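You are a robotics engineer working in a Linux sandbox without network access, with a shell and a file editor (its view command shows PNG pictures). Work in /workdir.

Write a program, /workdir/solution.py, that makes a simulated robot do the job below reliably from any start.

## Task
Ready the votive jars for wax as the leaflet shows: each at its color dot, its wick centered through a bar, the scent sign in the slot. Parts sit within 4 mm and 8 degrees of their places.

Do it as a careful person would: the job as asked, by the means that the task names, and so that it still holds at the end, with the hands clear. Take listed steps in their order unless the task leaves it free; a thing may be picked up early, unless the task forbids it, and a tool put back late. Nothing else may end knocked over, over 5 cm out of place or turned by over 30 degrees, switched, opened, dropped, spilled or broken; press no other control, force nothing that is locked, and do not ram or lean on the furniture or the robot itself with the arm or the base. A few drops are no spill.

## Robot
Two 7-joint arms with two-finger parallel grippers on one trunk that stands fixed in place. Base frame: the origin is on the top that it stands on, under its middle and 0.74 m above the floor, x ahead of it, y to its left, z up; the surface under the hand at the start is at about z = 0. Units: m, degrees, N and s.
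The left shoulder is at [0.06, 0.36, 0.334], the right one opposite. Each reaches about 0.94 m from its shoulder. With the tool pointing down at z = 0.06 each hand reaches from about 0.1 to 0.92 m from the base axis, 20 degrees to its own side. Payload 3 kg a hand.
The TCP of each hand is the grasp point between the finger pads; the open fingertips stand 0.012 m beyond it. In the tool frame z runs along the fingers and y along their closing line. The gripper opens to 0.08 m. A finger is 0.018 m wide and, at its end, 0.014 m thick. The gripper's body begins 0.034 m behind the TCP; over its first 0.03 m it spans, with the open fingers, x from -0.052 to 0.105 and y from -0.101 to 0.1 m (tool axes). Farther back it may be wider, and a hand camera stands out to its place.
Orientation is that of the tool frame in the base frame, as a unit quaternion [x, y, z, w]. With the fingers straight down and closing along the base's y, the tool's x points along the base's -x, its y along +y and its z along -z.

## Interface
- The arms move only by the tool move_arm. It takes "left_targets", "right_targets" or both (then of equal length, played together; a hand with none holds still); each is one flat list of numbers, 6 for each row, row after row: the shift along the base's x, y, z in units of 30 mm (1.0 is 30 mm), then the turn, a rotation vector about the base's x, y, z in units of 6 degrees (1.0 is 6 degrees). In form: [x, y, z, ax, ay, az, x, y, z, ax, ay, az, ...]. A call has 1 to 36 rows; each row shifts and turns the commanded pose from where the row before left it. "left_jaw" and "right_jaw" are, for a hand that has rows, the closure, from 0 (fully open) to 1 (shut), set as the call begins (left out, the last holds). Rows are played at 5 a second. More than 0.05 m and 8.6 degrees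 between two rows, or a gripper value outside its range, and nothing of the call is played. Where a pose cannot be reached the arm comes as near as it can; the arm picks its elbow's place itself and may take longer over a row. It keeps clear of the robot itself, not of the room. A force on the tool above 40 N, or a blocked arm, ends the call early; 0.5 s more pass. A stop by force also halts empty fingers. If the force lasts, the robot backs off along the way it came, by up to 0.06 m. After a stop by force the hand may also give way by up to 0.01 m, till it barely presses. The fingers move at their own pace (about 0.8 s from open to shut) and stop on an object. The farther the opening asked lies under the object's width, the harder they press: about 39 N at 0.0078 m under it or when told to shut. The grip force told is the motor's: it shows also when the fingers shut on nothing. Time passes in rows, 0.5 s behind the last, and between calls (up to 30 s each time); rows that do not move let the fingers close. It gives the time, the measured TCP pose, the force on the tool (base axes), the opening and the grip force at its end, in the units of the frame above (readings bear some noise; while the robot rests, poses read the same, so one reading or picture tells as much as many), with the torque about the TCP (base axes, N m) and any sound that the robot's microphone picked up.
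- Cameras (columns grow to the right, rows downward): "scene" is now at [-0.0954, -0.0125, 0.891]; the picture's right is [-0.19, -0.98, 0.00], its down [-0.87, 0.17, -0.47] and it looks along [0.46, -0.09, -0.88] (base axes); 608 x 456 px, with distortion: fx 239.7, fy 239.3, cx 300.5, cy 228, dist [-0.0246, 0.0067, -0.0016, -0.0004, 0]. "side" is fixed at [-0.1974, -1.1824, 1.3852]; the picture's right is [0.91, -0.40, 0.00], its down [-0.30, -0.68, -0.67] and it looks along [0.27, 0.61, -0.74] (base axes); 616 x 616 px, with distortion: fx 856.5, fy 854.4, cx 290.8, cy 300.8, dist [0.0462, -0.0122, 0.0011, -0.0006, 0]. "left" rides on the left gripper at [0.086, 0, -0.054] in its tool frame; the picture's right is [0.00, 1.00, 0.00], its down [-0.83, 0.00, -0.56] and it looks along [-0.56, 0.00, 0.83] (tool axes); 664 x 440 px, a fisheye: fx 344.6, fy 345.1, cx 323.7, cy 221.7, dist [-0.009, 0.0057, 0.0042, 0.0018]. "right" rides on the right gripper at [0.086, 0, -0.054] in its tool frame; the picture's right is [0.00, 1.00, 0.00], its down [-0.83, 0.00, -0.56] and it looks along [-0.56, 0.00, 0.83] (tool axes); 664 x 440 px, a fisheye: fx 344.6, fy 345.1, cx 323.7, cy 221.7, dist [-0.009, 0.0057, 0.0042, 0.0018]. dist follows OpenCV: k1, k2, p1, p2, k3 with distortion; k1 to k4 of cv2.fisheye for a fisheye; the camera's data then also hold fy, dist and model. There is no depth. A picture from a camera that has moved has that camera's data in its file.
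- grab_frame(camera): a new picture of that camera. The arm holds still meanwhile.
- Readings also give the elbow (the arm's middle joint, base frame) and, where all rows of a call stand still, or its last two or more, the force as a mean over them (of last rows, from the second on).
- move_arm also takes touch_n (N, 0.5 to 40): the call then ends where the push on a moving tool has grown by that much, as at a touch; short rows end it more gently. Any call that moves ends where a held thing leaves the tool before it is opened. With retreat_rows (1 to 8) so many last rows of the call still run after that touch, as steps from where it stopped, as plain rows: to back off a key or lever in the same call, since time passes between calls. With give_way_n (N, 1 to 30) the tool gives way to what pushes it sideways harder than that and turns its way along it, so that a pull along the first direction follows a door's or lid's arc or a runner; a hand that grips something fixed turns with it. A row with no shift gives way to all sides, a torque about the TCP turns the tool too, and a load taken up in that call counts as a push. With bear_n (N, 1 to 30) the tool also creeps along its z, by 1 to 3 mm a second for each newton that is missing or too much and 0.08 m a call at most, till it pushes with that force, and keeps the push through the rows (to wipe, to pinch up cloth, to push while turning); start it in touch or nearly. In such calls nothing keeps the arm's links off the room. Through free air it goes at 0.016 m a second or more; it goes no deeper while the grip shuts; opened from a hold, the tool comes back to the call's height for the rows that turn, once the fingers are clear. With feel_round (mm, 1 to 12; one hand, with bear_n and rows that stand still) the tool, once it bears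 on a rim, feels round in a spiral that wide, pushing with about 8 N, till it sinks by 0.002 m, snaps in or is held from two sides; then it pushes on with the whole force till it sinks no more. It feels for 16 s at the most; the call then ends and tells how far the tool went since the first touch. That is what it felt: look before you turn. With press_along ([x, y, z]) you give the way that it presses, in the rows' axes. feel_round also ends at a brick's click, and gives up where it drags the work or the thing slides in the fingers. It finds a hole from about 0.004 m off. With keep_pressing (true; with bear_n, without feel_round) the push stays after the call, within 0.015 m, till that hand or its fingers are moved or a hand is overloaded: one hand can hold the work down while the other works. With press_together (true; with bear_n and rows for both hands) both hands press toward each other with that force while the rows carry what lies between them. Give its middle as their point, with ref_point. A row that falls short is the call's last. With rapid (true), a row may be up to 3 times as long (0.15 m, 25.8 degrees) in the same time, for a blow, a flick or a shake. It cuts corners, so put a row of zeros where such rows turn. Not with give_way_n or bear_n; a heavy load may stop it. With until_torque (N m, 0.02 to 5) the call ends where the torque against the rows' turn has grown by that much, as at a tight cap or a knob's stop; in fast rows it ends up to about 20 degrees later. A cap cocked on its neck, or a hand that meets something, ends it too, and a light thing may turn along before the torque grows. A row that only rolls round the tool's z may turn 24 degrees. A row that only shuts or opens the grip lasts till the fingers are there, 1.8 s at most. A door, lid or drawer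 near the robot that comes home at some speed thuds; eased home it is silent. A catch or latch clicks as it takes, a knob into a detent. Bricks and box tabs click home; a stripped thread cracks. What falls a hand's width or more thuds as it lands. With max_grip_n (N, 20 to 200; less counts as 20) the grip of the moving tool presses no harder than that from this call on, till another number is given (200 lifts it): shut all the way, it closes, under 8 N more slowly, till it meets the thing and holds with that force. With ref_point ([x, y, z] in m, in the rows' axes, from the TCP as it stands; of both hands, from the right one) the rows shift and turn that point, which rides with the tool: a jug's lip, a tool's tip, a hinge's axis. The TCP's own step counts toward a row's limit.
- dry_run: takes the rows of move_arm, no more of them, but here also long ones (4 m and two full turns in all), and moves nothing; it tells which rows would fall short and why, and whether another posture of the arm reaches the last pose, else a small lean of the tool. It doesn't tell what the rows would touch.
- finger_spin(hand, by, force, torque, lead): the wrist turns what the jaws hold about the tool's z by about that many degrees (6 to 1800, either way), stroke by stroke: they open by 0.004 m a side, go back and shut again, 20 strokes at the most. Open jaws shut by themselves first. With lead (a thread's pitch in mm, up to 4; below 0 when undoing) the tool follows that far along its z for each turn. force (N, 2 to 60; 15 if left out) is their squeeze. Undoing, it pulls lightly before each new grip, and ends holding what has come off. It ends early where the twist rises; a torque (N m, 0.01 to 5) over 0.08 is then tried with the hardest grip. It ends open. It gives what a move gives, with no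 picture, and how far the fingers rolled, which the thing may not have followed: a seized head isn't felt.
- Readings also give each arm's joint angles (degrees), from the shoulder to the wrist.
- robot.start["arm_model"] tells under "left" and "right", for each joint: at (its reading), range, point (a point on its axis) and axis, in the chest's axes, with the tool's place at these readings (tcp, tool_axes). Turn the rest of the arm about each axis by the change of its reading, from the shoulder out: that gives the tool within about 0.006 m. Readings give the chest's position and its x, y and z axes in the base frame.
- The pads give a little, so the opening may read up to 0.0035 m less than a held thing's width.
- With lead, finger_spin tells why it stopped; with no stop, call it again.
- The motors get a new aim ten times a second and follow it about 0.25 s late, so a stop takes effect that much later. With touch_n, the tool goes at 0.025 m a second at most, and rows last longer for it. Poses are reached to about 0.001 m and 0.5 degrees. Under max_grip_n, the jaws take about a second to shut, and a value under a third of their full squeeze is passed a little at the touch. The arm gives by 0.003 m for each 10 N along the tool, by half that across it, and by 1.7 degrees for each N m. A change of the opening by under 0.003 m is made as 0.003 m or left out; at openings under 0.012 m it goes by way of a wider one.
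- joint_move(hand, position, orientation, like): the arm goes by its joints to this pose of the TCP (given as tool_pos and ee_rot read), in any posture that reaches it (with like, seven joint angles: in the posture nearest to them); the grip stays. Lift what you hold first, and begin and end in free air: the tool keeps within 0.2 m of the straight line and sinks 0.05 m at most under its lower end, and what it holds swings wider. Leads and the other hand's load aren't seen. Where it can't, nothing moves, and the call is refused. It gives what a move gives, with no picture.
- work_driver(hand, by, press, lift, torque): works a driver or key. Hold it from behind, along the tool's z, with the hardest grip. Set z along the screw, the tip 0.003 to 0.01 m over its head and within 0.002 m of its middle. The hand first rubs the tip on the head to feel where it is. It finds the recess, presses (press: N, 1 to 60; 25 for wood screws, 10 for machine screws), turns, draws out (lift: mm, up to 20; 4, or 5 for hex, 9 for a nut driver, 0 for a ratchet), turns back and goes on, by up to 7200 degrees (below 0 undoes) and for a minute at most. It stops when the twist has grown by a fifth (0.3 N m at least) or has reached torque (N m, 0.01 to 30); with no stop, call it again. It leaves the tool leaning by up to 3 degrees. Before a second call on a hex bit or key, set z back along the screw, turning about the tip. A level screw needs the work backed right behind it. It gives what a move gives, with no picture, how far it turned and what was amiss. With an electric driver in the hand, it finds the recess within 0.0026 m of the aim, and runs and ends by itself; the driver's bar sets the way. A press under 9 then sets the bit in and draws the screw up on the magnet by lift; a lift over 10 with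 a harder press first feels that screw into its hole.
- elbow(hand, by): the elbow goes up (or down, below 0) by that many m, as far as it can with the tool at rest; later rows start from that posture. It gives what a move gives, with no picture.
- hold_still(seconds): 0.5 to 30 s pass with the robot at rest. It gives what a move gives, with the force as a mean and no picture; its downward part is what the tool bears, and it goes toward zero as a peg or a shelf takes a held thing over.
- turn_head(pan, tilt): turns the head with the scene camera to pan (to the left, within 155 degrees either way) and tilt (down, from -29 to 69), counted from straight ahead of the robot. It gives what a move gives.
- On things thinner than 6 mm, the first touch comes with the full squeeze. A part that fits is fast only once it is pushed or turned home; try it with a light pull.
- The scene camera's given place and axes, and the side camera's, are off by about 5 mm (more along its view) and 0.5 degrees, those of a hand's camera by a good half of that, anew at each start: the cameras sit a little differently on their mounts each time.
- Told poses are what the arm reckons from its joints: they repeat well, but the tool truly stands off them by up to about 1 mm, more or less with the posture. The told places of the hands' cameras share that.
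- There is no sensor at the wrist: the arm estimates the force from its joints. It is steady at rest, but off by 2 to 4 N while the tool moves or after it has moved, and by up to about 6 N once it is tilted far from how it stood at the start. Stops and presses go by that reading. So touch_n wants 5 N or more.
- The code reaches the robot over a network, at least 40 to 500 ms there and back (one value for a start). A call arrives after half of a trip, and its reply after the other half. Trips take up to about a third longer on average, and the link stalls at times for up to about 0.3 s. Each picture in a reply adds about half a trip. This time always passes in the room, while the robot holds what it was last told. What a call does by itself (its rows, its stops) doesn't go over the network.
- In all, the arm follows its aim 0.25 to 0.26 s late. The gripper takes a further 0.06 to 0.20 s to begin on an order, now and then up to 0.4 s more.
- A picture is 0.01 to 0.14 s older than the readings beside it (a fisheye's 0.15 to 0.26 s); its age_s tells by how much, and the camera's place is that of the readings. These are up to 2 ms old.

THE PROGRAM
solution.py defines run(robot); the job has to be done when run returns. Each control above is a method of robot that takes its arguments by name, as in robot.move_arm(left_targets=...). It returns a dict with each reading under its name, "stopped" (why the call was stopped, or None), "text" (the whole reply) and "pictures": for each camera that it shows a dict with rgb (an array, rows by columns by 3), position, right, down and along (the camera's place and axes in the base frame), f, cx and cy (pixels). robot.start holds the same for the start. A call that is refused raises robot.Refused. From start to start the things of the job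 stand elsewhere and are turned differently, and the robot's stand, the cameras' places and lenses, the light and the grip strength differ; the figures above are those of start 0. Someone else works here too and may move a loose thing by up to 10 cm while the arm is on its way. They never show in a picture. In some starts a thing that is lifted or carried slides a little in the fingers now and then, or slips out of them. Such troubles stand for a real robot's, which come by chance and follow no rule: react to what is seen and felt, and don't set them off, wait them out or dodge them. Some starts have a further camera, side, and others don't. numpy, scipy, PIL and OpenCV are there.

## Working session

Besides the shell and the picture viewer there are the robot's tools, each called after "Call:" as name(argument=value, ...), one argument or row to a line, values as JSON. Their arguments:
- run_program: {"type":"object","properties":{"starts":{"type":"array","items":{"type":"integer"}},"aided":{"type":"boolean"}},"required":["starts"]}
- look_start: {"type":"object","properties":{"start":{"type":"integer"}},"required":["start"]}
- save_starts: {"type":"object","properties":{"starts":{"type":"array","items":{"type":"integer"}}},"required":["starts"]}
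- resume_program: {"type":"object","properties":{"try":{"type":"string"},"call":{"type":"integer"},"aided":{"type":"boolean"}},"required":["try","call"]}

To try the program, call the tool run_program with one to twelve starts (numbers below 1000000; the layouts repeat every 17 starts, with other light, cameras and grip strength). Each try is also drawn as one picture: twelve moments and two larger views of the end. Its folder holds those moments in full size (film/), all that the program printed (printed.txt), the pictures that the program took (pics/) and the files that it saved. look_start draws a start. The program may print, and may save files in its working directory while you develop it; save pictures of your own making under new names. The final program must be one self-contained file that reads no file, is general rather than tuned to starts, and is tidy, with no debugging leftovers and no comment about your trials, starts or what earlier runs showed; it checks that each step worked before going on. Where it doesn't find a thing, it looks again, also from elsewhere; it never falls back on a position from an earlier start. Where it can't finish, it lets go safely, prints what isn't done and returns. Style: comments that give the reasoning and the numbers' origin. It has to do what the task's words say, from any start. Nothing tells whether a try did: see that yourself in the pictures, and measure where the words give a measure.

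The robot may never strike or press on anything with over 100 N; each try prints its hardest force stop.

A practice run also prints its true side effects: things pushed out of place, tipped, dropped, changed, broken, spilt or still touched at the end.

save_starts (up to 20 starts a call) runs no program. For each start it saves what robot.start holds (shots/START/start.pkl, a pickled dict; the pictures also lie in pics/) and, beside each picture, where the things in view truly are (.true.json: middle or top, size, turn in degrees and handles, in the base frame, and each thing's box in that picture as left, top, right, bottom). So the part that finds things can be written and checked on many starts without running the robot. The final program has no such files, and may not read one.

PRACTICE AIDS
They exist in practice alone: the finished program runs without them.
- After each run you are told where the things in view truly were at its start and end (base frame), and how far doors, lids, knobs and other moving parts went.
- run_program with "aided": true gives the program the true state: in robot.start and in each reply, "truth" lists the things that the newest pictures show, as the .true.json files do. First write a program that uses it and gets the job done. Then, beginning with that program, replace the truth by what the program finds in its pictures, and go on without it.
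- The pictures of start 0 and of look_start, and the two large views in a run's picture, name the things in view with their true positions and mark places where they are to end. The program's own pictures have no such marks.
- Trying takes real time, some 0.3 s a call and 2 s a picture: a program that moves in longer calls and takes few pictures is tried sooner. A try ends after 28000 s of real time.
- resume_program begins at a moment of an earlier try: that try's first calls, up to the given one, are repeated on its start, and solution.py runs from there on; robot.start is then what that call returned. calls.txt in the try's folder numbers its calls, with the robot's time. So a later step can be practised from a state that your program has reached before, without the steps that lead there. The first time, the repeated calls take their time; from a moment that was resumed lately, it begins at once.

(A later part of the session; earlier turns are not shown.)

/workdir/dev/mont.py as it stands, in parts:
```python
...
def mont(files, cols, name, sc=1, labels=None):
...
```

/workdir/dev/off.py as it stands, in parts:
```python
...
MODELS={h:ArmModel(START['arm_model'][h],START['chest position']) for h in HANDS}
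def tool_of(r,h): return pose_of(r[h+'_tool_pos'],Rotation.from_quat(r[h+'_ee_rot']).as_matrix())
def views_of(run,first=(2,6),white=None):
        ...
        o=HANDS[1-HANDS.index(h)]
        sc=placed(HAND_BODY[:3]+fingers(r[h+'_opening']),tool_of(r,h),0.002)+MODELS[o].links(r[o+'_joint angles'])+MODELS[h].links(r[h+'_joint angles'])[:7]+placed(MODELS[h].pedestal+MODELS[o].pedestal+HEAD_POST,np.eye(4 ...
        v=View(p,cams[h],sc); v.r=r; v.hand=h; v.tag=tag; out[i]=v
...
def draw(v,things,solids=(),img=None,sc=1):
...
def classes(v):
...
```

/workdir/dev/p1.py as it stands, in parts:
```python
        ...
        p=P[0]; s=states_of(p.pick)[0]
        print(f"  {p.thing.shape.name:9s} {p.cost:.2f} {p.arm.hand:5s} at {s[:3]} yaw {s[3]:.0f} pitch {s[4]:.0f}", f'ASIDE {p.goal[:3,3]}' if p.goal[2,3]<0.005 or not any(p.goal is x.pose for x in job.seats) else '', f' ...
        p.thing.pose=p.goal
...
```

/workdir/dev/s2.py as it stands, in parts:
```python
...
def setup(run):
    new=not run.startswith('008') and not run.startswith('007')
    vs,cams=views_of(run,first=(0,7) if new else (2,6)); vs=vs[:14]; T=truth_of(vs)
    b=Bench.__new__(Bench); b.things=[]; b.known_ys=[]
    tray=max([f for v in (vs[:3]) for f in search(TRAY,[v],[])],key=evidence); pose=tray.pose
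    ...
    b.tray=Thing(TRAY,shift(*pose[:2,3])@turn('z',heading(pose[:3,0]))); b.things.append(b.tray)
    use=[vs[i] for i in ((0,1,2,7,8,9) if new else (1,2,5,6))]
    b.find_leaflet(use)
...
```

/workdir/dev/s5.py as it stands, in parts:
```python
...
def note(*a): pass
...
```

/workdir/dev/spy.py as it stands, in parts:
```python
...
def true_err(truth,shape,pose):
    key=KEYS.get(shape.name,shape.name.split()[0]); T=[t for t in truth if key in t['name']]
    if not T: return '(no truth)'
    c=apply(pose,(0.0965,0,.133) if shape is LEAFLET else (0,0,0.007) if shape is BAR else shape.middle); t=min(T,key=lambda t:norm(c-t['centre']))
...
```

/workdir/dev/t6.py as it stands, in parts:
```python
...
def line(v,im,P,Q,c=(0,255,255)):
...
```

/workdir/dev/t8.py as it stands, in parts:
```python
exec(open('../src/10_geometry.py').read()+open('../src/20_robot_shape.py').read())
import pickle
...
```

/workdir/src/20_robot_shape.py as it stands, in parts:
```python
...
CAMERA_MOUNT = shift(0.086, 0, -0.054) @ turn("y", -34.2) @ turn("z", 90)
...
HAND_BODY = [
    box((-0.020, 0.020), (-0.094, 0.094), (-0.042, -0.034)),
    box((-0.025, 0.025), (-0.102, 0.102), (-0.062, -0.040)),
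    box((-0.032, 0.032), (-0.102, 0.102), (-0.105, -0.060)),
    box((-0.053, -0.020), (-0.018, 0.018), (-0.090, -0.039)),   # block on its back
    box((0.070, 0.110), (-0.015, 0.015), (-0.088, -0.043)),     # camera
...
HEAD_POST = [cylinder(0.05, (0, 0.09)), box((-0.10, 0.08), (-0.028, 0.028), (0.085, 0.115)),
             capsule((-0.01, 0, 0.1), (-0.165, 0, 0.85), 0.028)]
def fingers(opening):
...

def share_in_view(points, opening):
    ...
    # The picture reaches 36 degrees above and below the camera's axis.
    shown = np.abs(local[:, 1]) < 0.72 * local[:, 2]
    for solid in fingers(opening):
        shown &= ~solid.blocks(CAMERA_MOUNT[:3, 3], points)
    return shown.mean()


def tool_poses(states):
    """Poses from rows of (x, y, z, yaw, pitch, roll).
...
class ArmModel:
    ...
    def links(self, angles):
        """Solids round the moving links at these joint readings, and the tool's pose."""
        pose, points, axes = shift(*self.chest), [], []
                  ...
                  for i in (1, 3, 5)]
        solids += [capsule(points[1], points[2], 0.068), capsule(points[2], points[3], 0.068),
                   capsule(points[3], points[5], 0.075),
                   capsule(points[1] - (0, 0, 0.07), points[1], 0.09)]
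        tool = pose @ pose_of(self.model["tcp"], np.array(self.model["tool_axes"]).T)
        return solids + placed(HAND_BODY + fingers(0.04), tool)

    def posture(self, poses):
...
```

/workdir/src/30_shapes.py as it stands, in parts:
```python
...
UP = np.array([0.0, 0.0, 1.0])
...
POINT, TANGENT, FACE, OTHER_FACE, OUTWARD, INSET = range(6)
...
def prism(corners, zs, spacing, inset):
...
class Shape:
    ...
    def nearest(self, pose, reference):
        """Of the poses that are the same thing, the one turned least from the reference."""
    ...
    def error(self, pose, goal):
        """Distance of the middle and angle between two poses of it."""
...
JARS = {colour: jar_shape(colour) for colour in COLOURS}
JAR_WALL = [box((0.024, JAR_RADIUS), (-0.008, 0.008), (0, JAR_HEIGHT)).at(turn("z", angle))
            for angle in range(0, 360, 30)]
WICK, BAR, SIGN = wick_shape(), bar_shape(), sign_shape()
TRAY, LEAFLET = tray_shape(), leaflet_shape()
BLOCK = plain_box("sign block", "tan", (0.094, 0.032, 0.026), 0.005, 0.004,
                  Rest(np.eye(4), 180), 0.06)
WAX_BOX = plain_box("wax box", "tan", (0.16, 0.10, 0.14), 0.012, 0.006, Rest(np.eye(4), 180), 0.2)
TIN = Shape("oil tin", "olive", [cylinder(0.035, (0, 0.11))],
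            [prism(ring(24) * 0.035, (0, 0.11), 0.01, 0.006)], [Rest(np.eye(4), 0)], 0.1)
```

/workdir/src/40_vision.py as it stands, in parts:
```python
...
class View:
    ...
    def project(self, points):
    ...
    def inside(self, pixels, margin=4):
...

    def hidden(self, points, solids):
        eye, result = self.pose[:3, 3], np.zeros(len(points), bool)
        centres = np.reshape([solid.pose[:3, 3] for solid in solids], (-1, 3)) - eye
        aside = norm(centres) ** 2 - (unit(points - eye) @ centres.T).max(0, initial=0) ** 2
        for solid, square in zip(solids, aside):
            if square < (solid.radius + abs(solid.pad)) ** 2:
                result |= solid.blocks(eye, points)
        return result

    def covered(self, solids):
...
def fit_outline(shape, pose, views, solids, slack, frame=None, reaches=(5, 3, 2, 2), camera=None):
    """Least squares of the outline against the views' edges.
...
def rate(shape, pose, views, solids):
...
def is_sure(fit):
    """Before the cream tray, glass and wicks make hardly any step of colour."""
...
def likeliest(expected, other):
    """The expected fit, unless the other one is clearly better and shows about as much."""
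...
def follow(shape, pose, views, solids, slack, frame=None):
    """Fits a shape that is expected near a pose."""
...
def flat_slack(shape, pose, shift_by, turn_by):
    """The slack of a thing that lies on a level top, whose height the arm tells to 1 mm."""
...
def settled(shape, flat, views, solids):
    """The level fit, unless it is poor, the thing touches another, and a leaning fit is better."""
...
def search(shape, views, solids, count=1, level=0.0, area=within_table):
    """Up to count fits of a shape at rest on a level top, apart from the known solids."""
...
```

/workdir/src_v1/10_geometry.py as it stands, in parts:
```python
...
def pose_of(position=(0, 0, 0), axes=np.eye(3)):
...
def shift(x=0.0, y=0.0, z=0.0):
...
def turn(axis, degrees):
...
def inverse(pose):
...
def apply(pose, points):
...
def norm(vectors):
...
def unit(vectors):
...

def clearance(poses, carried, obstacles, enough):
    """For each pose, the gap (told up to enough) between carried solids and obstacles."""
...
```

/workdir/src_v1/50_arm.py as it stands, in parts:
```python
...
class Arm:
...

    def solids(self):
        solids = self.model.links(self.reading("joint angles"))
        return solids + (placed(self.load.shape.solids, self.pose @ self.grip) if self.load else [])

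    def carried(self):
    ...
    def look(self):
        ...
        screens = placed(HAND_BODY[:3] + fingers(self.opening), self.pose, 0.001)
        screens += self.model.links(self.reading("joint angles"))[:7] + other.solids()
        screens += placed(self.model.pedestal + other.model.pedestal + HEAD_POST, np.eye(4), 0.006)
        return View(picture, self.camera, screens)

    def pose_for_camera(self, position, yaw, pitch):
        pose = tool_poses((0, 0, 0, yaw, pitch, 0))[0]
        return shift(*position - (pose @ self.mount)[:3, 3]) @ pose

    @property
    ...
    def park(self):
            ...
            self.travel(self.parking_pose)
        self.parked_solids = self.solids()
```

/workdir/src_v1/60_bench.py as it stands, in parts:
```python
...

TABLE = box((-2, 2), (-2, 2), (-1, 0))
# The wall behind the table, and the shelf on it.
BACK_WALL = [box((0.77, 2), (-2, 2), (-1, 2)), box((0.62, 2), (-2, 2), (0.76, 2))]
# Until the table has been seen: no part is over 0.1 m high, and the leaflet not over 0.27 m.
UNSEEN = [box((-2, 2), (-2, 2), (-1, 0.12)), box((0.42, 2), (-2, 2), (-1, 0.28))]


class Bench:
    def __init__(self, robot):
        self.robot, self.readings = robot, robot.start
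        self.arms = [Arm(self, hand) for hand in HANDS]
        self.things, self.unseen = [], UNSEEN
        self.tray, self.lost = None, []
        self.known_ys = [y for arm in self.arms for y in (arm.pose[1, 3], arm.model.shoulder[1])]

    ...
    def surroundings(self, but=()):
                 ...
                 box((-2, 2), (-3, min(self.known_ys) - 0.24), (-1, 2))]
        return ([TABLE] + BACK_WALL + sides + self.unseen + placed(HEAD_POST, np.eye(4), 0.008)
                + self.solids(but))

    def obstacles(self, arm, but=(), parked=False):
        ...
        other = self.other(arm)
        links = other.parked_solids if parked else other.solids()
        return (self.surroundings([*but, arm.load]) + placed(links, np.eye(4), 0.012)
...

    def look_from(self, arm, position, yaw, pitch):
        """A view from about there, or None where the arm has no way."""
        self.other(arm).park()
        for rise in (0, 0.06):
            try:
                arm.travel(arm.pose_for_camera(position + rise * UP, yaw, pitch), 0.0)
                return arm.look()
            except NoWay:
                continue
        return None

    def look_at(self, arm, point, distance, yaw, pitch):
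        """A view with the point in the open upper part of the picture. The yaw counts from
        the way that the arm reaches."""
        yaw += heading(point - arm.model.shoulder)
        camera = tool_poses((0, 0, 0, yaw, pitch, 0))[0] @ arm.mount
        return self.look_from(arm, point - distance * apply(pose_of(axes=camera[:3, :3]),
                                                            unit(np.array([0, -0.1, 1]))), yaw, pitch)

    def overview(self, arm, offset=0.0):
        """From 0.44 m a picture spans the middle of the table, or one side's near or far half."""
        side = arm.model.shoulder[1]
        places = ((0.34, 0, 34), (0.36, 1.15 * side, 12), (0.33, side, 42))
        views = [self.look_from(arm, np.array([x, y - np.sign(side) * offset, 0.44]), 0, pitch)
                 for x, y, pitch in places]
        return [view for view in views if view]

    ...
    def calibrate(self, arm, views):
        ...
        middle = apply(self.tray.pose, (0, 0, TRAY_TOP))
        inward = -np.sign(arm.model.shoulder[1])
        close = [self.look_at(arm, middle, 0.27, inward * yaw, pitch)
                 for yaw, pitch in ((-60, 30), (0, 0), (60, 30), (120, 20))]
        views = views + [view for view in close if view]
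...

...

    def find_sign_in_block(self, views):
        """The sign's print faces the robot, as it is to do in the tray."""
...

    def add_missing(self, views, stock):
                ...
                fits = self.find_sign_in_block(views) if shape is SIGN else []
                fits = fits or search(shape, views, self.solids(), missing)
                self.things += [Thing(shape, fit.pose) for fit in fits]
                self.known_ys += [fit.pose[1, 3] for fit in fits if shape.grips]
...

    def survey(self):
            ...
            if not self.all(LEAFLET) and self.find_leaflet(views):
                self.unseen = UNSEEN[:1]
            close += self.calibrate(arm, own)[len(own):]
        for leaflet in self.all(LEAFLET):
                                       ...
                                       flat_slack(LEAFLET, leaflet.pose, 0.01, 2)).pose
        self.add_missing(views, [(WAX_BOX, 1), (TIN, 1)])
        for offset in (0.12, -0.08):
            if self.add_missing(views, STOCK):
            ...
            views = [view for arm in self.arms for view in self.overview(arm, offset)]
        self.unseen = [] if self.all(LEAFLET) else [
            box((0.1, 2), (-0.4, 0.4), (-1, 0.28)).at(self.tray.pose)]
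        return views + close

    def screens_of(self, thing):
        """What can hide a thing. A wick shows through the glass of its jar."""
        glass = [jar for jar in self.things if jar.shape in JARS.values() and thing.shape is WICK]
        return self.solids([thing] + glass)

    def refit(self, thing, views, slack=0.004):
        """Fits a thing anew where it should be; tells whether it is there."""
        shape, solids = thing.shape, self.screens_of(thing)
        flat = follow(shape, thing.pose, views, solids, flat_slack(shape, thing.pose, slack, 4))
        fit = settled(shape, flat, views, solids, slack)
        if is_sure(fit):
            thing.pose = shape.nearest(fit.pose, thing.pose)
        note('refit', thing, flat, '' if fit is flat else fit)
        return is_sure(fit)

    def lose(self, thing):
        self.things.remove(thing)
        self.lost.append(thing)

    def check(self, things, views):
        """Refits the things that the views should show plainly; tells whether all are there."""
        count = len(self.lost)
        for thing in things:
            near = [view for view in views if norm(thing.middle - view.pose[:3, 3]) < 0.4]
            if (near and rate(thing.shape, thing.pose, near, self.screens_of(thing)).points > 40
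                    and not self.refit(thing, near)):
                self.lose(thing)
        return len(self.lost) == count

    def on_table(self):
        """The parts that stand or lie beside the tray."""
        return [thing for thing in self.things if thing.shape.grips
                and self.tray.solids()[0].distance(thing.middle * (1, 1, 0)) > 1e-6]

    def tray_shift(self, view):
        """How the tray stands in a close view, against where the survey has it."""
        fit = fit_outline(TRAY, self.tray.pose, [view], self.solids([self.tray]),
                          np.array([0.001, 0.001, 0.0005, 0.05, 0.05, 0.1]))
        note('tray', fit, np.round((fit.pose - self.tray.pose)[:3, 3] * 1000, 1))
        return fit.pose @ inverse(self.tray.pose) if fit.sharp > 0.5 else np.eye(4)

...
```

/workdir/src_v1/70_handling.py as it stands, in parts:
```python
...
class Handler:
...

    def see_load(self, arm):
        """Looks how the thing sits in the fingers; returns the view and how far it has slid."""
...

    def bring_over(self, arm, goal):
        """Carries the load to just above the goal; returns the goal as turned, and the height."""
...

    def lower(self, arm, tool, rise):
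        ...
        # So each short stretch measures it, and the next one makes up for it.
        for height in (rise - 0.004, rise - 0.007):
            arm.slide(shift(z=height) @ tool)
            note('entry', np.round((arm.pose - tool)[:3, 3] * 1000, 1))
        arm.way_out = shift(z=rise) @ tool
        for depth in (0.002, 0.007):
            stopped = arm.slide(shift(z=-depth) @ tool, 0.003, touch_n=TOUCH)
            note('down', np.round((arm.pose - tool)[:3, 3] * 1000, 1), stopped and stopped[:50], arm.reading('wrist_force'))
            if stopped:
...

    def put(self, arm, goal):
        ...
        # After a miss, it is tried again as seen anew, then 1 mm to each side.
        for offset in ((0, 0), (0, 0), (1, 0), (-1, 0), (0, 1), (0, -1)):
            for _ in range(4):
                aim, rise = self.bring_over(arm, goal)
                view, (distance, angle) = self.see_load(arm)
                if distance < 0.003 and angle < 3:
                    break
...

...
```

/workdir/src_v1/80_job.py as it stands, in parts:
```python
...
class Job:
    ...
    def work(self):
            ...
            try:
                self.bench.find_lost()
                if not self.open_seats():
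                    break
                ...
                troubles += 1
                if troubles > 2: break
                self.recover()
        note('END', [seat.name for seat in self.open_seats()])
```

```bash
cd /workdir; python3 - <<'E'
def sub(path, old, new, count=1):
    s=open(path).read(); assert old in s, (path, old[:60]); open(path,'w').write(s.replace(old,new,count))
R='src/20_robot_shape.py'; B='src/60_bench.py'; H='src/70_handling.py'; A='src/50_arm.py'; J='src/80_job.py'
sub(R,'''    for solid in fingers(opening):
        shown''','''    for solid in placed(fingers(opening), np.eye(4), 0.002):
        shown''')
s=open(B).read(); i=s.index('    def screens_of(')
s=s[:i]+'''    def screens_of(self, thing):
        """What can hide a thing. One that is in a jar shows through the jar's mouth."""
        around = [jar for jar in self.things if jar.shape in JARS.values() and jar is not thing
                  and min(jar.solids()[0].distance(solid.pose[:3, 3]) for solid in thing.solids()) < 0]
        return self.solids([thing] + around) + [
            solid for jar in around for solid in placed(JAR_WALL, jar.pose)]

    def viewpoints(self, thing, arms, parked=True):
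        """Poses of these arms from which a thing would show: (share shown, arm, pose, ray)."""
        points, screens = apply(thing.pose, thing.shape.outline[::3, POINT]), self.screens_of(thing)
        result = []
        for arm in arms:
            reach = heading(thing.middle - arm.model.shoulder)
            poses = np.array([arm.pose_to_see(thing.middle, distance, reach + yaw, pitch)
                              for distance in (0.24, 0.3, 0.37) for pitch in (-20, 0, 20, 40)
                              for yaw in range(-150, 151, 25)])
            obstacles = self.obstacles(arm, parked=parked)
            ease, gaps = arm.judge(poses, HAND_BODY + fingers(0), obstacles)
            before = screens + HEAD_POST + [solid for each in self.arms for solid in each.model.pedestal]
            if not parked:
                before += self.other(arm).own_solids()
            for pose, each in zip(poses[gaps > 0.02], ease[gaps > 0.02]):
                eye = (pose @ arm.mount)[:3, 3]
                if each > 0.2:
                    share = 1 - hidden_from(eye, points, before).mean()
                    merit = share - norm(eye - thing.middle) - 0.2 * (1 - each)
                    result.append(Viewpoint(merit, arm, pose, unit(thing.middle - eye)))
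        return result

    def visit(self, viewpoints):
        """A view from the first of the best few viewpoints that has a way, or None."""
        for point in sorted(viewpoints, key=lambda point: -point.merit)[:6]:
            with contextlib.suppress(NoWay):
                if not self.other(point.arm).load:
                    self.other(point.arm).park()
                point.arm.travel(point.pose, 0.0)
                return point.arm.look()
        return None

    def views_of(self, thing, count):
        """Views of a thing, or of where it was, from directions far apart."""
        viewpoints, views = self.viewpoints(thing, self.arms), []
        for _ in range(count):
            rays = [unit(thing.middle - view.pose[:3, 3]) for view in views]
            views.append(self.visit([point._replace(merit=(
                point.merit + min([angle_between(point.ray, ray) for ray in rays] + [50]) / 60
                - 0.3 * (not self.other(point.arm).is_parked)
                - 0.3 * apart(point.pose, point.arm.pose)[0])) for point in viewpoints]))
            views = [view for view in views if view]
        return views

    def side_view_of_load(self, arm):
        """The other hand's view of what an arm holds, as nearly along its closing line as may be."""
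        return self.visit([point._replace(merit=point.merit + abs(point.ray @ arm.pose[:3, 1]))
                           for point in self.viewpoints(arm.load, [self.other(arm)], parked=False)])

    def refit(self, thing, views):
        """Fits a thing anew where it should be; tells whether it is there."""
        shape, pose, solids = thing.shape, thing.pose, self.screens_of(thing)
        # What a view leaves open, such as a thin thing's distance, stays as it was known.
        fit = first = fit_outline(shape, pose, views, solids, flat_slack(shape, pose, 0.0015, 1.5),
                          reaches=(6, 4, 3, 2))
        if fit.sharp < 0.85:
            moved_fit = follow(shape, pose, views, solids, flat_slack(shape, pose, 0.005, 5))
            fit = settled(shape, likeliest(fit, moved_fit), views, solids)
        if is_sure(fit):
            thing.pose = shape.nearest(fit.pose, pose)
        note('refit', thing, first, '' if fit is first else fit, '' if is_sure(fit) else 'UNSURE')
        return is_sure(fit)

    def lose(self, thing):
        self.things.remove(thing)
        self.lost.append(thing)

    def check(self, things, views):
        """Refits the things that the views should show plainly; tells whether all are there."""
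        count = len(self.lost)
        for thing in things:
            near = [view for view in views if norm(thing.middle - view.pose[:3, 3]) < 0.4]
            if (near and rate(thing.shape, thing.pose, near, self.screens_of(thing)).points > 40
                    and not self.refit(thing, near)):
                self.lose(thing)
        return len(self.lost) == count

    def on_table(self):
        """The parts that stand or lie beside the tray."""
        return [thing for thing in self.things if thing.shape.grips
                and self.tray.solids()[0].distance(thing.middle * (1, 1, 0)) > 1e-6]

    def tray_shift(self, view):
        """How the tray stands in a close view, against where the survey has it."""
        fit = fit_outline(TRAY, self.tray.pose, [view], self.solids([self.tray]),
                          np.array([0.001, 0.001, 0.0005, 0.05, 0.05, 0.1]))
        note('tray', fit, np.round((fit.pose - self.tray.pose)[:3, 3] * 1000, 1))
        return fit.pose @ inverse(self.tray.pose) if fit.sharp > 0.5 else np.eye(4)

    def find_lost(self):
        """Looks for missing parts round where they were, then all over the table."""
        while self.lost:
            thing = self.lost.pop()
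            views = self.views_of(thing, 3)
            if not views:
                continue
            self.check([other for other in self.on_table()
                        if norm(other.middle - thing.middle) < 0.2], views)
            for each in [thing] + self.lost:
                if self.refit(each, views):
                    self.things.append(each)
            self.lost = [each for each in self.lost if each not in self.things]
            self.add_missing(views, STOCK)
        for offset in (0, 0.12, -0.08, None):
            if all(len(self.all(shape)) >= count for shape, count in STOCK):
                return
            if offset is not None:
                self.add_missing([view for arm in self.arms for view in self.overview(arm, offset)],
                                 STOCK)
        raise Trouble("not all parts were found")


STOCK = [*((jar, 1) for jar in JARS.values()), (BLOCK, 1), (SIGN, 1), (BAR, 3), (WICK, 3)]
'''
open(B,'w').write(s)
sub(B,'''TABLE = box(''','''# A pose of an arm's tool for looking at something, and the direction of that look.
Viewpoint = collections.namedtuple("Viewpoint", "merit arm pose ray")

TABLE = box(''')
sub(B,'''    def look_from(self, arm, position, yaw, pitch):
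        """A view from about there, or None where the arm has no way."""
        self.other(arm).park()
        for rise in (0, 0.06):
            try:
                arm.travel(arm.pose_for_camera(position + rise * UP, yaw, pitch), 0.0)
                return arm.look()
            except NoWay:
                continue
        return None

    def look_at(self, arm, point, distance, yaw, pitch):
        """A view with the point in the open upper part of the picture. The yaw counts from
        the way that the arm reaches."""
        yaw += heading(point - arm.model.shoulder)
        camera = tool_poses((0, 0, 0, yaw, pitch, 0))[0] @ arm.mount
        return self.look_from(arm, point - distance * apply(pose_of(axes=camera[:3, :3]),
                                                            unit(np.array([0, -0.1, 1]))), yaw, pitch)
''','''    def look_from(self, arm, pose):
        """A view from that pose of the tool or a little above, or None where there is no way."""
        self.other(arm).park()
        for rise in (0, 0.06):
            with contextlib.suppress(NoWay):
                arm.travel(shift(z=rise) @ pose, 0.0)
                return arm.look()
        return None
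''')
sub(B,'''        views = [self.look_from(arm, np.array([x, y - np.sign(side) * offset, 0.44]), 0, pitch)
                 for x, y, pitch in places]''','''        views = [self.look_from(arm, arm.pose_to_see((x, y - np.sign(side) * offset, 0.44), 0, 0, pitch))
                 for x, y, pitch in places]''')
sub(B,'''        inward = -np.sign(arm.model.shoulder[1])
        close = [self.look_at(arm, middle, 0.27, inward * yaw, pitch)
''','''        reach, inward = heading(middle - arm.model.shoulder), -np.sign(arm.model.shoulder[1])
        close = [self.look_from(arm, arm.pose_to_see(middle, 0.27, reach + inward * yaw, pitch))
''')
sub(A,'''    def pose_for_camera(self, position, yaw, pitch):
        pose = tool_poses((0, 0, 0, yaw, pitch, 0))[0]
        return shift(*position - (pose @ self.mount)[:3, 3]) @ pose
''','''    def pose_to_see(self, point, distance, yaw, pitch):
        """The tool's pose that shows a point in the open upper part of the picture."""
        pose = tool_poses((0, 0, 0, yaw, pitch, 0))[0]
        seen = apply(pose @ self.mount, distance * unit(np.array([0, -0.1, 1])))
        return shift(*point - seen) @ pose
''')
sub(A,'''    def solids(self):
        solids = self.model.links(self.reading("joint angles"))
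        return solids + (placed(self.load.shape.solids, self.pose @ self.grip) if self.load else [])
''','''    def own_solids(self):
        links = self.model.links(self.reading("joint angles"))
        return links + placed(HAND_BODY + fingers(self.opening), self.pose)
''')
sub(A,'''        screens += self.model.links(self.reading("joint angles"))[:7] + other.solids()
''','''        screens += self.model.links(self.reading("joint angles"))
        screens += placed(other.own_solids(), np.eye(4), 0.002)
''')
sub(A,'''self.parked_solids = self.solids()''','''self.parked_solids = self.own_solids()''')
sub(B,'''else other.solids()''','''else other.own_solids()''')
sub(R,'''        """Solids round the moving links at these joint readings, and the tool's pose."""''','''        """Solids round the links from shoulder to wrist at these joint readings."""''')
sub(R,'''        solids += [capsule(points[1], points[2], 0.068), capsule(points[2], points[3], 0.068),
                   capsule(points[3], points[5], 0.075),
                   capsule(points[1] - (0, 0, 0.07), points[1], 0.09)]
        tool = pose @ pose_of(self.model["tcp"], np.array(self.model["tool_axes"]).T)
        return solids + placed(HAND_BODY + fingers(0.04), tool)
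''','''        return solids + [capsule(points[1], points[2], 0.068), capsule(points[2], points[3], 0.068),
                         capsule(points[3], points[5], 0.075),
                         capsule(points[1] - (0, 0, 0.07), points[1], 0.09)]
''')
V='src/40_vision.py'
sub(V,'''    def hidden(self, points, solids):
        eye, result = self.pose[:3, 3], np.zeros(len(points), bool)
        centres = np.reshape([solid.pose[:3, 3] for solid in solids], (-1, 3)) - eye
        aside = norm(centres) ** 2 - (unit(points - eye) @ centres.T).max(0, initial=0) ** 2
        for solid, square in zip(solids, aside):
            if square < (solid.radius + abs(solid.pad)) ** 2:
                result |= solid.blocks(eye, points)
        return result
''','''    def hidden(self, points, solids):
        return hidden_from(self.pose[:3, 3], points, solids)
''')
sub('src/10_geometry.py','''def clearance(''','''def hidden_from(eye, points, solids):
    result = np.zeros(len(points), bool)
    centres = np.reshape([solid.pose[:3, 3] for solid in solids], (-1, 3)) - eye
    aside = norm(centres) ** 2 - (unit(points - eye) @ centres.T).max(0, initial=0) ** 2
    for solid, square in zip(solids, aside):
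        if square < (solid.radius + abs(solid.pad)) ** 2:
            result |= solid.blocks(eye, points)
    return result


def clearance(''')
sub(R,'''    shown = np.abs(local[:, 1]) < 0.72 * local[:, 2]
    for solid in placed(fingers(opening), np.eye(4), 0.002):
        shown &= ~solid.blocks(CAMERA_MOUNT[:3, 3], points)
    return shown.mean()
''','''    inside = np.abs(local[:, 1]) < 0.72 * local[:, 2]
    screens = placed(fingers(opening), np.eye(4), 0.002)
    return np.mean(inside & ~hidden_from(CAMERA_MOUNT[:3, 3], points, screens))
''')

s=open(H).read(); i=s.index('    def see_load('); j=s.index('    def bring_over(')
s=s[:i]+'''    def see_load(self, arm, from_side=False):
        """Looks how the thing sits in the fingers; returns the view and how far it has slid."""
        bench, thing = self.bench, arm.load
        thing.pose = arm.pose @ arm.grip
        side = bench.side_view_of_load(arm) if from_side else None
        views = [arm.look()]
        if not arm.holds():
            raise Trouble(f"the {thing.shape.name} slipped out of the fingers")
        if side:
            # The arms disagree by a millimetre or two; the tray in both pictures tells how.
            side.told = bench.tray_shift(views[0]) @ inverse(bench.tray_shift(side)) @ side.told
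            views.append(side)
        shape, expected, solids = thing.shape, arm.pose @ arm.grip, bench.solids([thing])
        # Between the pads a thing can only slide along them and turn about the closing line.
        firm = fit_outline(shape, expected, views, solids,
                           np.array([4e-4, 8e-4, 4e-4, 0.5, 0.5, 0.5]), arm.pose)
        loose = follow(shape, expected, views, solids, [0.004, 8e-4, 0.004, 0.5, 6, 0.5], arm.pose)
        fit = firm if not is_sure(loose) else loose if side else likeliest(firm, loose)
        thing.pose = shape.nearest(fit.pose, expected)
        note('load2' if side else 'load', thing, firm, loose, 'SLID' if fit is loose else '', inverse(arm.pose) @ thing.pose @ inverse(arm.grip), round(arm.opening, 4))
        arm.grip = inverse(arm.pose) @ thing.pose
        return views[0], shape.error(thing.pose, expected)

'''+s[j:]
open(H,'w').write(s)
sub(H,'''        for height in (rise - 0.004, rise - 0.007):
            arm.slide(shift(z=height) @ tool)
            note('entry', np.round((arm.pose - tool)[:3, 3] * 1000, 1))
        arm.way_out = shift(z=rise) @ tool
        for depth in (0.002, 0.007):
            stopped = arm.slide(shift(z=-depth) @ tool, 0.003, touch_n=TOUCH)
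''','''        arm.way_out = shift(z=rise) @ tool
        for height in (rise - 0.004, rise - 0.007, -0.002, -0.007):
            stopped = arm.slide(shift(z=height) @ tool, 0.002, touch_n=TOUCH)
''')
sub(H,'''        for offset in ((0, 0), (0, 0), (1, 0), (-1, 0), (0, 1), (0, -1)):
            for _ in range(4):
                aim, rise = self.bring_over(arm, goal)
                view, (distance, angle) = self.see_load(arm)
''','''        for attempt, offset in enumerate(((0, 0), (0, 0), (1, 0), (-1, 0), (0, 1), (0, -1))):
            for _ in range(4):
                aim, rise = self.bring_over(arm, goal)
                # The hand's own camera has the sign edge-on, and can't tell how it leans.
                view, (distance, angle) = self.see_load(arm, attempt > 0 or thing.shape is SIGN)
''')
sub('dev/off.py',"+MODELS[o].links(r[o+'_joint angles'])+","+MODELS[o].links(r[o+'_joint angles'])+placed(HAND_BODY+fingers(r[o+'_opening']),tool_of(r,o),0.002)+")
sub(J,'''                self.bench.find_lost()
''','''                self.recover()
                self.bench.find_lost()
''')
sub(J,'''                if troubles > 2: break
                self.recover()
''','''                if troubles > 1: break
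''')
E
cd dev; cat > s6.py <<'E'
# survey regression over logs
from s2 import *
for run in sys.argv[1:]:
    t0=time.time(); b,vs,use,T=setup(run)
    b.add_missing(use,[(WAX_BOX,1),(TIN,1)]+STOCK)
    out=[]
    for t in b.things[1:]:
        e=true_err(T,t.shape,t.pose)
        if 'no truth' in e: out.append(f'{t.shape.name} {t.middle} no truth'); continue
        d=norm(np.array(e[4:e.index(']')].split(),float)); a,c=e.split(' t')[-1].split('/')
        if d>(8 if t.shape is LEAFLET else 3) or abs(int(a)-int(c))>3: out.append(t.shape.name+' '+e)
    print(run,len(b.things),'missing',[s.name for s,n in [(LEAFLET,1),(WAX_BOX,1),(TIN,1)]+STOCK if len(b.all(s))<n],'soy' if any('soy' in t['name'] for t in T) else 'nosoy',out,f'{time.time()-t0:.0f}s')
E
(python3 s6.py 008_start{1,5,7,9,10,11,12} > /tmp/a.txt 2>&1 & python3 s6.py 008_start{13,14} 009_start{0,14} 012_start{2,3,4} > /tmp/b.txt 2>&1; wait); cat /tmp/a.txt /tmp/b.txt
```

```text
008_start1 13 missing ['wax box', 'oil tin'] soy [] 20s
008_start5 13 missing ['wax box', 'oil tin'] soy ['amber jar err[-4.9  0.9 -2. ] t0/0', 'green jar err[-5.2 -0.  -1.5] t0/0', 'blue jar err[-5.3 -0.2 -1.9] t0/0', 'sign block err[-4.5 -0.2  0. ] y0.6 t0/0', 'sign err[-4.9 -0.4 -0.1] y0.3 t0/0', 'bar err[-4.3 -0.2 -1.7] y0.4 t0/0', 'bar err[-3.6 -0.1 -0.6] y-0.6 t0/0', 'bar err[-3.7 -0.6 -0.6] y-0.0 t0/0', 'wick err[-4.5 -0.1 -2.1] t0/0', 'wick err[-4.6 -0.2 -2.8] t0/0', 'wick err[-4.4 -0.3 -2.8] t0/0'] 26s
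008_start7 13 missing ['wax box', 'oil tin'] soy ['amber jar err[-1.2  4.4 -0.8] t0/0', 'sign err[-1.3 -2.2 -1.8] y0.5 t0/0', 'bar err[-1.7 -2.8 -1.8] y0.4 t0/0', 'bar err[-0.9 -2.7 -1.4] y-0.2 t0/0', 'bar err[ 81.5 691.6   1.1] y23.0 t0/0', 'wick err[-1.5 -2.2 -3. ] t0/0', 'wick err[-1.  -2.9 -2.1] t0/0', 'wick err[-2.7 -0.2 -2.9] t0/0'] 47s
008_start9 13 missing ['wax box', 'oil tin'] soy ['green jar err[ 2.3  1.7 -1.3] t0/0'] 29s
008_start10 13 missing ['wax box', 'oil tin'] nosoy ['bar err[-2.5  0.8  1.7] y-0.1 t0/0', 'bar err[290.  700.9  -2.9] y-5.7 t0/11'] 28s
008_start11 13 missing ['wax box', 'oil tin'] soy ['green jar err[ 2.  -2.2  1.7] t0/0', 'bar err[ 3.  -0.5  2.3] y-0.2 t0/0', 'bar err[417.1 687.3  35.4] y14.5 t90/0'] 27s
008_start12 13 missing ['wax box', 'oil tin'] nosoy ['sign err[1.  3.4 0.7] y0.3 t1/0'] 59s
008_start13 12 missing ['wax box', 'oil tin', 'sign'] soy ['amber jar err[-0.4  3.8  0.5] t0/0', 'green jar err[3.1 2.7 1.2] t0/0', 'blue jar err[ 4.  -1.1  2.6] t0/0', 'sign block err[204.8 690.8   1. ] y4.8 t0/0', 'wick err[ 3.8 -1.3  0.7] t0/0'] 26s
008_start14 14 missing ['oil tin'] soy [] 32s
009_start0 14 missing ['wax box'] soy ['oil tin [ 0.71  -0.627  0.056] no truth'] 40s
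009_start14 14 missing ['oil tin'] soy [] 58s
012_start2 15 missing [] soy ['wax box err[ 32.9 -27.1   0.6] y-0.2 t0/0', 'oil tin [ 0.708 -0.628  0.056] no truth', 'amber jar err[-2.7 -1.9  1.2] t0/0'] 40s
012_start3 14 missing ['oil tin'] soy [] 48s
012_start4 14 missing ['oil tin'] soy [] 36s
```

```bash
cd /workdir/dev; cat > w2.py <<'E'
from s2 import *
ims=[];lab=[]
for run in ('012_start2','012_start3','009_start0','008_start11'):
    b,vs,use,T=setup(run)
    for key,sh in (('soy',WAX_BOX),('tin',TIN)):
        t=[t for t in T if key in t['name']]
        if t: t=t[0]; c=np.array(t['centre']); yaw=t['yaw']
        else: c=np.array([.65 if '11' in run else .699,b.tray.pose[1,3]-.5,.055]); yaw=0
        P=shift(*c[:2])@turn('z',yaw); print(run,key,t and t.get('size'),c,yaw)
        V=sorted((v for v in use if v.inside(v.project(c[None]))[0]),key=lambda v:norm(v.pose[:3,3]-c))
        print('  ',len(V),[np.round(rate(sh,P,[v],b.solids())[1:],2) for v in V])
        for v in V[:1]:
            p=v.project(c[None])[0].astype(int)
            for im in (draw(v,[(sh,P)]),classes(v)+(v.maps['olive'][...,None]*(0,160,160)).astype(np.uint8)):
                im=cv2.copyMakeBorder(im,110,110,110,110,0)[p[1]:p[1]+220,p[0]:p[0]+220]; ims.append(cv2.resize(im,(330,330))); lab.append(run[4:])
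mont(ims,4,'../v/m.png',1,lab)
E
python3 w2.py
```

```text
012_start2 soy [0.16, 0.1, 0.14] [0.689 0.38  0.07 ] -84.0
   1 [array([ 1.  ,  0.97, 35.  ])]
012_start2 tin [] [ 0.699 -0.621  0.055] 0
   1 [array([ 0.74,  0.29, 46.  ])]
012_start3 soy [0.16, 0.1, 0.14] [0.689 0.48  0.07 ] -84.0
   3 [array([ 1.,  1., 31.]), array([ 1.  ,  0.98, 14.  ]), array([ 1.  ,  0.98, 13.  ])]
012_start3 tin [0.07, 0.07, 0.11] [ 0.699 -0.52   0.055] 0.0
   3 [array([ 0.88,  0.21, 24.  ]), array([0., 0., 0.]), array([0., 0., 0.])]
009_start0 soy [0.16, 0.1, 0.14] [0.689 0.38  0.07 ] -84.0
   1 [array([ 1.  ,  0.97, 35.  ])]
009_start0 tin [] [ 0.699 -0.62   0.055] 0
   1 [array([ 0.74,  0.28, 46.  ])]
008_start11 soy [0.16, 0.1, 0.14] [0.639 0.43  0.07 ] -84.0
   2 [array([ 0.19,  0.83, 27.  ]), array([ 0.16,  0.79, 25.  ])]
008_start11 tin [0.07, 0.07, 0.11] [ 0.649 -0.57   0.055] 0.0
   3 [array([ 0.9 ,  0.74, 10.  ]), array([ 0.5 ,  0.22, 10.  ]), array([ 0.85,  0.26, 13.  ])]
```

View /workdir/v/m.png

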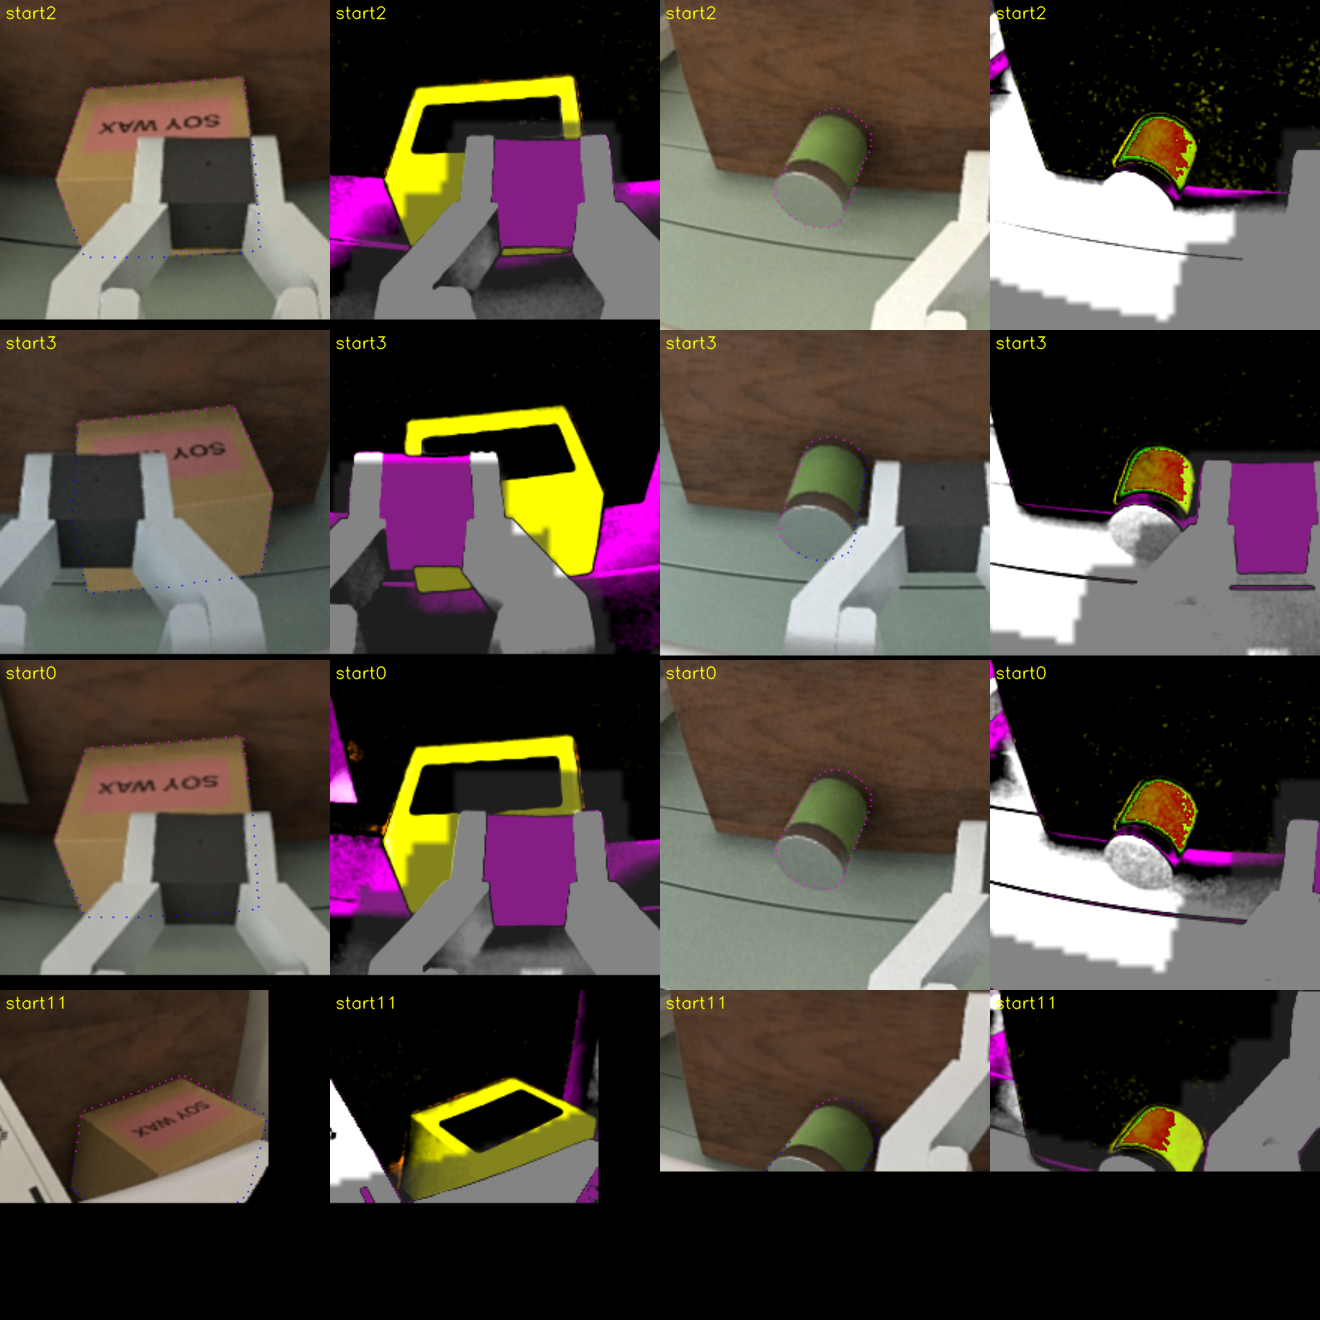

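```bash
cd /workdir; python3 - <<'E'
def sub(path, old, new, count=1):
    s=open(path).read(); assert old in s, (path, old[:60]); open(path,'w').write(s.replace(old,new,count))
B='src/60_bench.py'; S='src/30_shapes.py'
sub(B,'''# The wall behind the table, and the shelf on it.
BACK_WALL = [box((0.77, 2), (-2, 2), (-1, 2)), box((0.62, 2), (-2, 2), (0.76, 2))]
# Until the table has been seen: no part is over 0.1 m high, and the leaflet not over 0.27 m.
UNSEEN = [box((-2, 2), (-2, 2), (-1, 0.12)), box((0.42, 2), (-2, 2), (-1, 0.28))]
''','''# Until the table has been seen: no part is over 0.1 m high, and the leaflet not over 0.27 m.
ANY_PART, ANY_LEAFLET = box((-2, 2), (-2, 2), (-1, 0.12)), box((0.42, 2), (-2, 2), (-1, 0.28))
# The tray is screwed to the table, so the room is told from it: the wall, and a shelf on that.
BACK_WALL = [box((0.42, 2), (-2, 2), (-1, 2)), box((0.27, 2), (-2, 2), (0.76, 2))]
# The leaflet and the supplies stand behind the parts. One that isn't found keeps its side shut.
PROPS = {LEAFLET: box((0.1, 0.45), (-0.4, 0.4), (0, 0.28)),
         WAX_BOX: box((0.26, 0.45), (0.3, 0.9), (0, 0.15)),
         TIN: box((0.29, 0.45), (-0.9, -0.3), (0, 0.12))}
''')
sub(B,'''        self.things, self.unseen = [], UNSEEN
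''','''        self.things, self.unseen = [], [ANY_PART, ANY_LEAFLET]
''')
sub(B,'''        return ([TABLE] + BACK_WALL + sides + self.unseen + placed(HEAD_POST, np.eye(4), 0.008)
                + self.solids(but))
''','''        wall = placed(BACK_WALL, self.tray.pose if self.tray else shift(0.3))
        return ([TABLE] + wall + sides + self.unseen + placed(HEAD_POST, np.eye(4), 0.008)
                + self.solids(but))
''')
sub(B,'''        """From 0.44 m a picture spans the middle of the table, or one side's near or far half."""
        side = arm.model.shoulder[1]
        places = ((0.34, 0, 34), (0.36, 1.15 * side, 12), (0.33, side, 42))
''','''        """From 0.44 m a picture spans the table's middle, or one side's back, far or near part."""
        side = arm.model.shoulder[1]
        places = ((0.34, 0, 34), (0.34, 1.3 * side, -16), (0.36, 1.15 * side, 14), (0.33, side, 42))
''')
sub(B,'''                fits = fits or search(shape, views, self.solids(), missing)
''','''                fits = fits or search(shape, views, self.solids() + self.shut_off, missing)
''')
sub(B,'''        self.tray, self.lost = None, []
''','''        self.tray, self.lost, self.shut_off = None, [], []
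''')
sub(B,'''wall + sides + self.unseen + placed(HEAD_POST, np.eye(4), 0.008)
                + self.solids(but))''','''wall + sides + self.unseen + self.shut_off
                + placed(HEAD_POST, np.eye(4), 0.008) + self.solids(but))''')
sub(B,'''                self.unseen = UNSEEN[:1]
''','''                self.unseen = [ANY_PART]
''')
sub(B,'''        self.add_missing(views, [(WAX_BOX, 1), (TIN, 1)])
''','''        self.find_supplies(views)
''')
sub(B,'''        self.unseen = [] if self.all(LEAFLET) else [
            box((0.1, 2), (-0.4, 0.4), (-1, 0.28)).at(self.tray.pose)]
''','''        self.unseen = []
''')
sub(B,'''    def find_sign_in_block(''','''    def find_supplies(self, views):
        for shape in (WAX_BOX, TIN):
            zone = PROPS[shape].at(self.tray.pose)
            fits = search(shape, views, self.solids(), area=lambda points: zone.distance(points) < 0.1)
            self.things += [Thing(shape, fit.pose) for fit in fits]
        self.shut_off = [zone.at(self.tray.pose) for shape, zone in PROPS.items()
                         if not self.all(shape)]

    def find_sign_in_block(''')
sub(S,'''[prism(ring(24) * 0.035, (0, 0.11), 0.01, 0.006)]''','''[prism(ring(24) * 0.035, (0, 0.11), 0.01, 0.016)]''')
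sub('dev/s2.py',"b.known_ys=[]","b.known_ys=[]; b.shut_off=[]")
sub('dev/s2.py',"first=(0,7) if new else (2,6)); vs=vs[:14]","first=(0,8) if newer else (0,7) if new else (2,6)); vs=vs[:16 if newer else 14]")
sub('dev/s2.py',"    new=not","    newer=int(run[:3])>12\n    new=not")
sub('dev/s2.py',"((0,1,2,7,8,9) if new","((0,1,2,3,8,9,10,11) if newer else (0,1,2,7,8,9) if new")
sub('dev/s6.py',"b.add_missing(use,[(WAX_BOX,1),(TIN,1)]+STOCK)","b.find_supplies(use); b.add_missing(use,STOCK)")
sub('dev/p1.py',"b.add_missing(use,[(WAX_BOX,1),(TIN,1)]+STOCK)","b.find_supplies(use); b.add_missing(use,STOCK)")
E
cd dev; (python3 s6.py 008_start{7,10,11} > /tmp/a.txt 2>&1 & python3 s6.py 008_start13 009_start0 012_start3 > /tmp/b.txt 2>&1; wait); cat /tmp/a.txt /tmp/b.txt | cut -c1-420;  (python3 p1.py 009_start0 > /tmp/a.txt 2>&1 & python3 p1.py 008_start10 > /tmp/b.txt 2>&1; wait); cat /tmp/a.txt /tmp/b.txt
```

```text
008_start7 13 missing ['wax box', 'oil tin'] soy ['amber jar err[-1.2  4.4 -0.8] t0/0', 'sign err[-1.3 -2.2 -1.8] y0.5 t0/0', 'bar err[-1.7 -2.8 -1.8] y0.4 t0/0', 'bar err[-0.9 -2.7 -1.4] y-0.2 t0/0', 'wick err[-1.5 -2.2 -3. ] t0/0', 'wick err[-1.  -2.9 -2.1] t0/0', 'wick err[-2.7 -0.2 -2.9] t0/0'] 44s
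008_start10 13 missing ['wax box', 'oil tin'] nosoy ['bar err[-2.5  0.8  1.5] y0.0 t0/0', 'bar err[-1.  -3.   3.1] y0.2 t112/11'] 28s
008_start11 14 missing ['wax box'] soy ['green jar err[ 2.  -2.2  1.7] t0/0', 'bar err[ 3.  -0.5  2.3] y-0.2 t0/0'] 22s
008_start13 13 missing ['wax box', 'oil tin'] soy ['amber jar err[-0.4  3.8  0.5] t0/0', 'green jar err[3.1 2.7 1.2] t0/0', 'blue jar err[ 4.  -1.1  2.6] t0/0', 'sign err[1.9 2.7 1.5] y0.1 t1/0', 'wick err[ 3.8 -1.3  0.7] t0/0'] 23s
009_start0 14 missing ['wax box'] soy ['oil tin [ 0.701 -0.622  0.055] no truth'] 37s
012_start3 15 missing [] soy [] 49s
009_start0 14
    later wick [ 0.193 -0.401  0.007] 4.97
  green jar 0.07 left  at [0.488 0.254 0.05 ] yaw -15 pitch 15  82s
  amber jar 0.07 left  at [0.437 0.102 0.051] yaw -30 pitch 15  83s
  blue jar  0.32 left  at [0.237 0.132 0.051] yaw -45 pitch 30  84s
  wick      0.18 left  at [ 0.215 -0.282  0.081] yaw -105 pitch -0  98s
  wick      0.60 left  at [ 0.319 -0.404  0.082] yaw -105 pitch -30  106s
  wick      5.65 right at [ 0.223 -0.41   0.016] yaw -19 pitch 35  107s
  bar       0.75 right at [ 0.442 -0.508  0.022] yaw 6 pitch 15  108s
  bar       0.98 right at [ 0.422 -0.353  0.019] yaw -16 pitch 30  110s
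  bar       1.00 right at [ 0.497 -0.46   0.02 ] yaw -48 pitch 15  110s
  sign      1.04 right at [ 0.551 -0.291  0.073] yaw 85 pitch 15  111s
008_start10 13
    later bar [0.353 0.007 0.011] inf
  green jar 0.15 left  at [0.391 0.57  0.049] yaw 30 pitch 15  37s
  blue jar  0.28 left  at [0.198 0.579 0.05 ] yaw 60 pitch 30  38s
  amber jar 0.65 left  at [0.239 0.4   0.051] yaw 15 pitch 45  39s
  wick      0.20 left  at [ 0.239 -0.152  0.079] yaw -75 pitch 15  56s
  wick      0.20 left  at [ 0.228 -0.011  0.079] yaw -60 pitch 15  68s
  wick      0.69 left  at [0.128 0.011 0.08 ] yaw -15 pitch 15  73s
  bar       0.75 left  at [ 0.438 -0.214  0.023] yaw -161 pitch 15  75s
  bar       0.83 left  at [ 0.352 -0.062  0.018] yaw -19 pitch 15  76s
  STUCK ['bar on the blue jar', 'sign in the slot']
```

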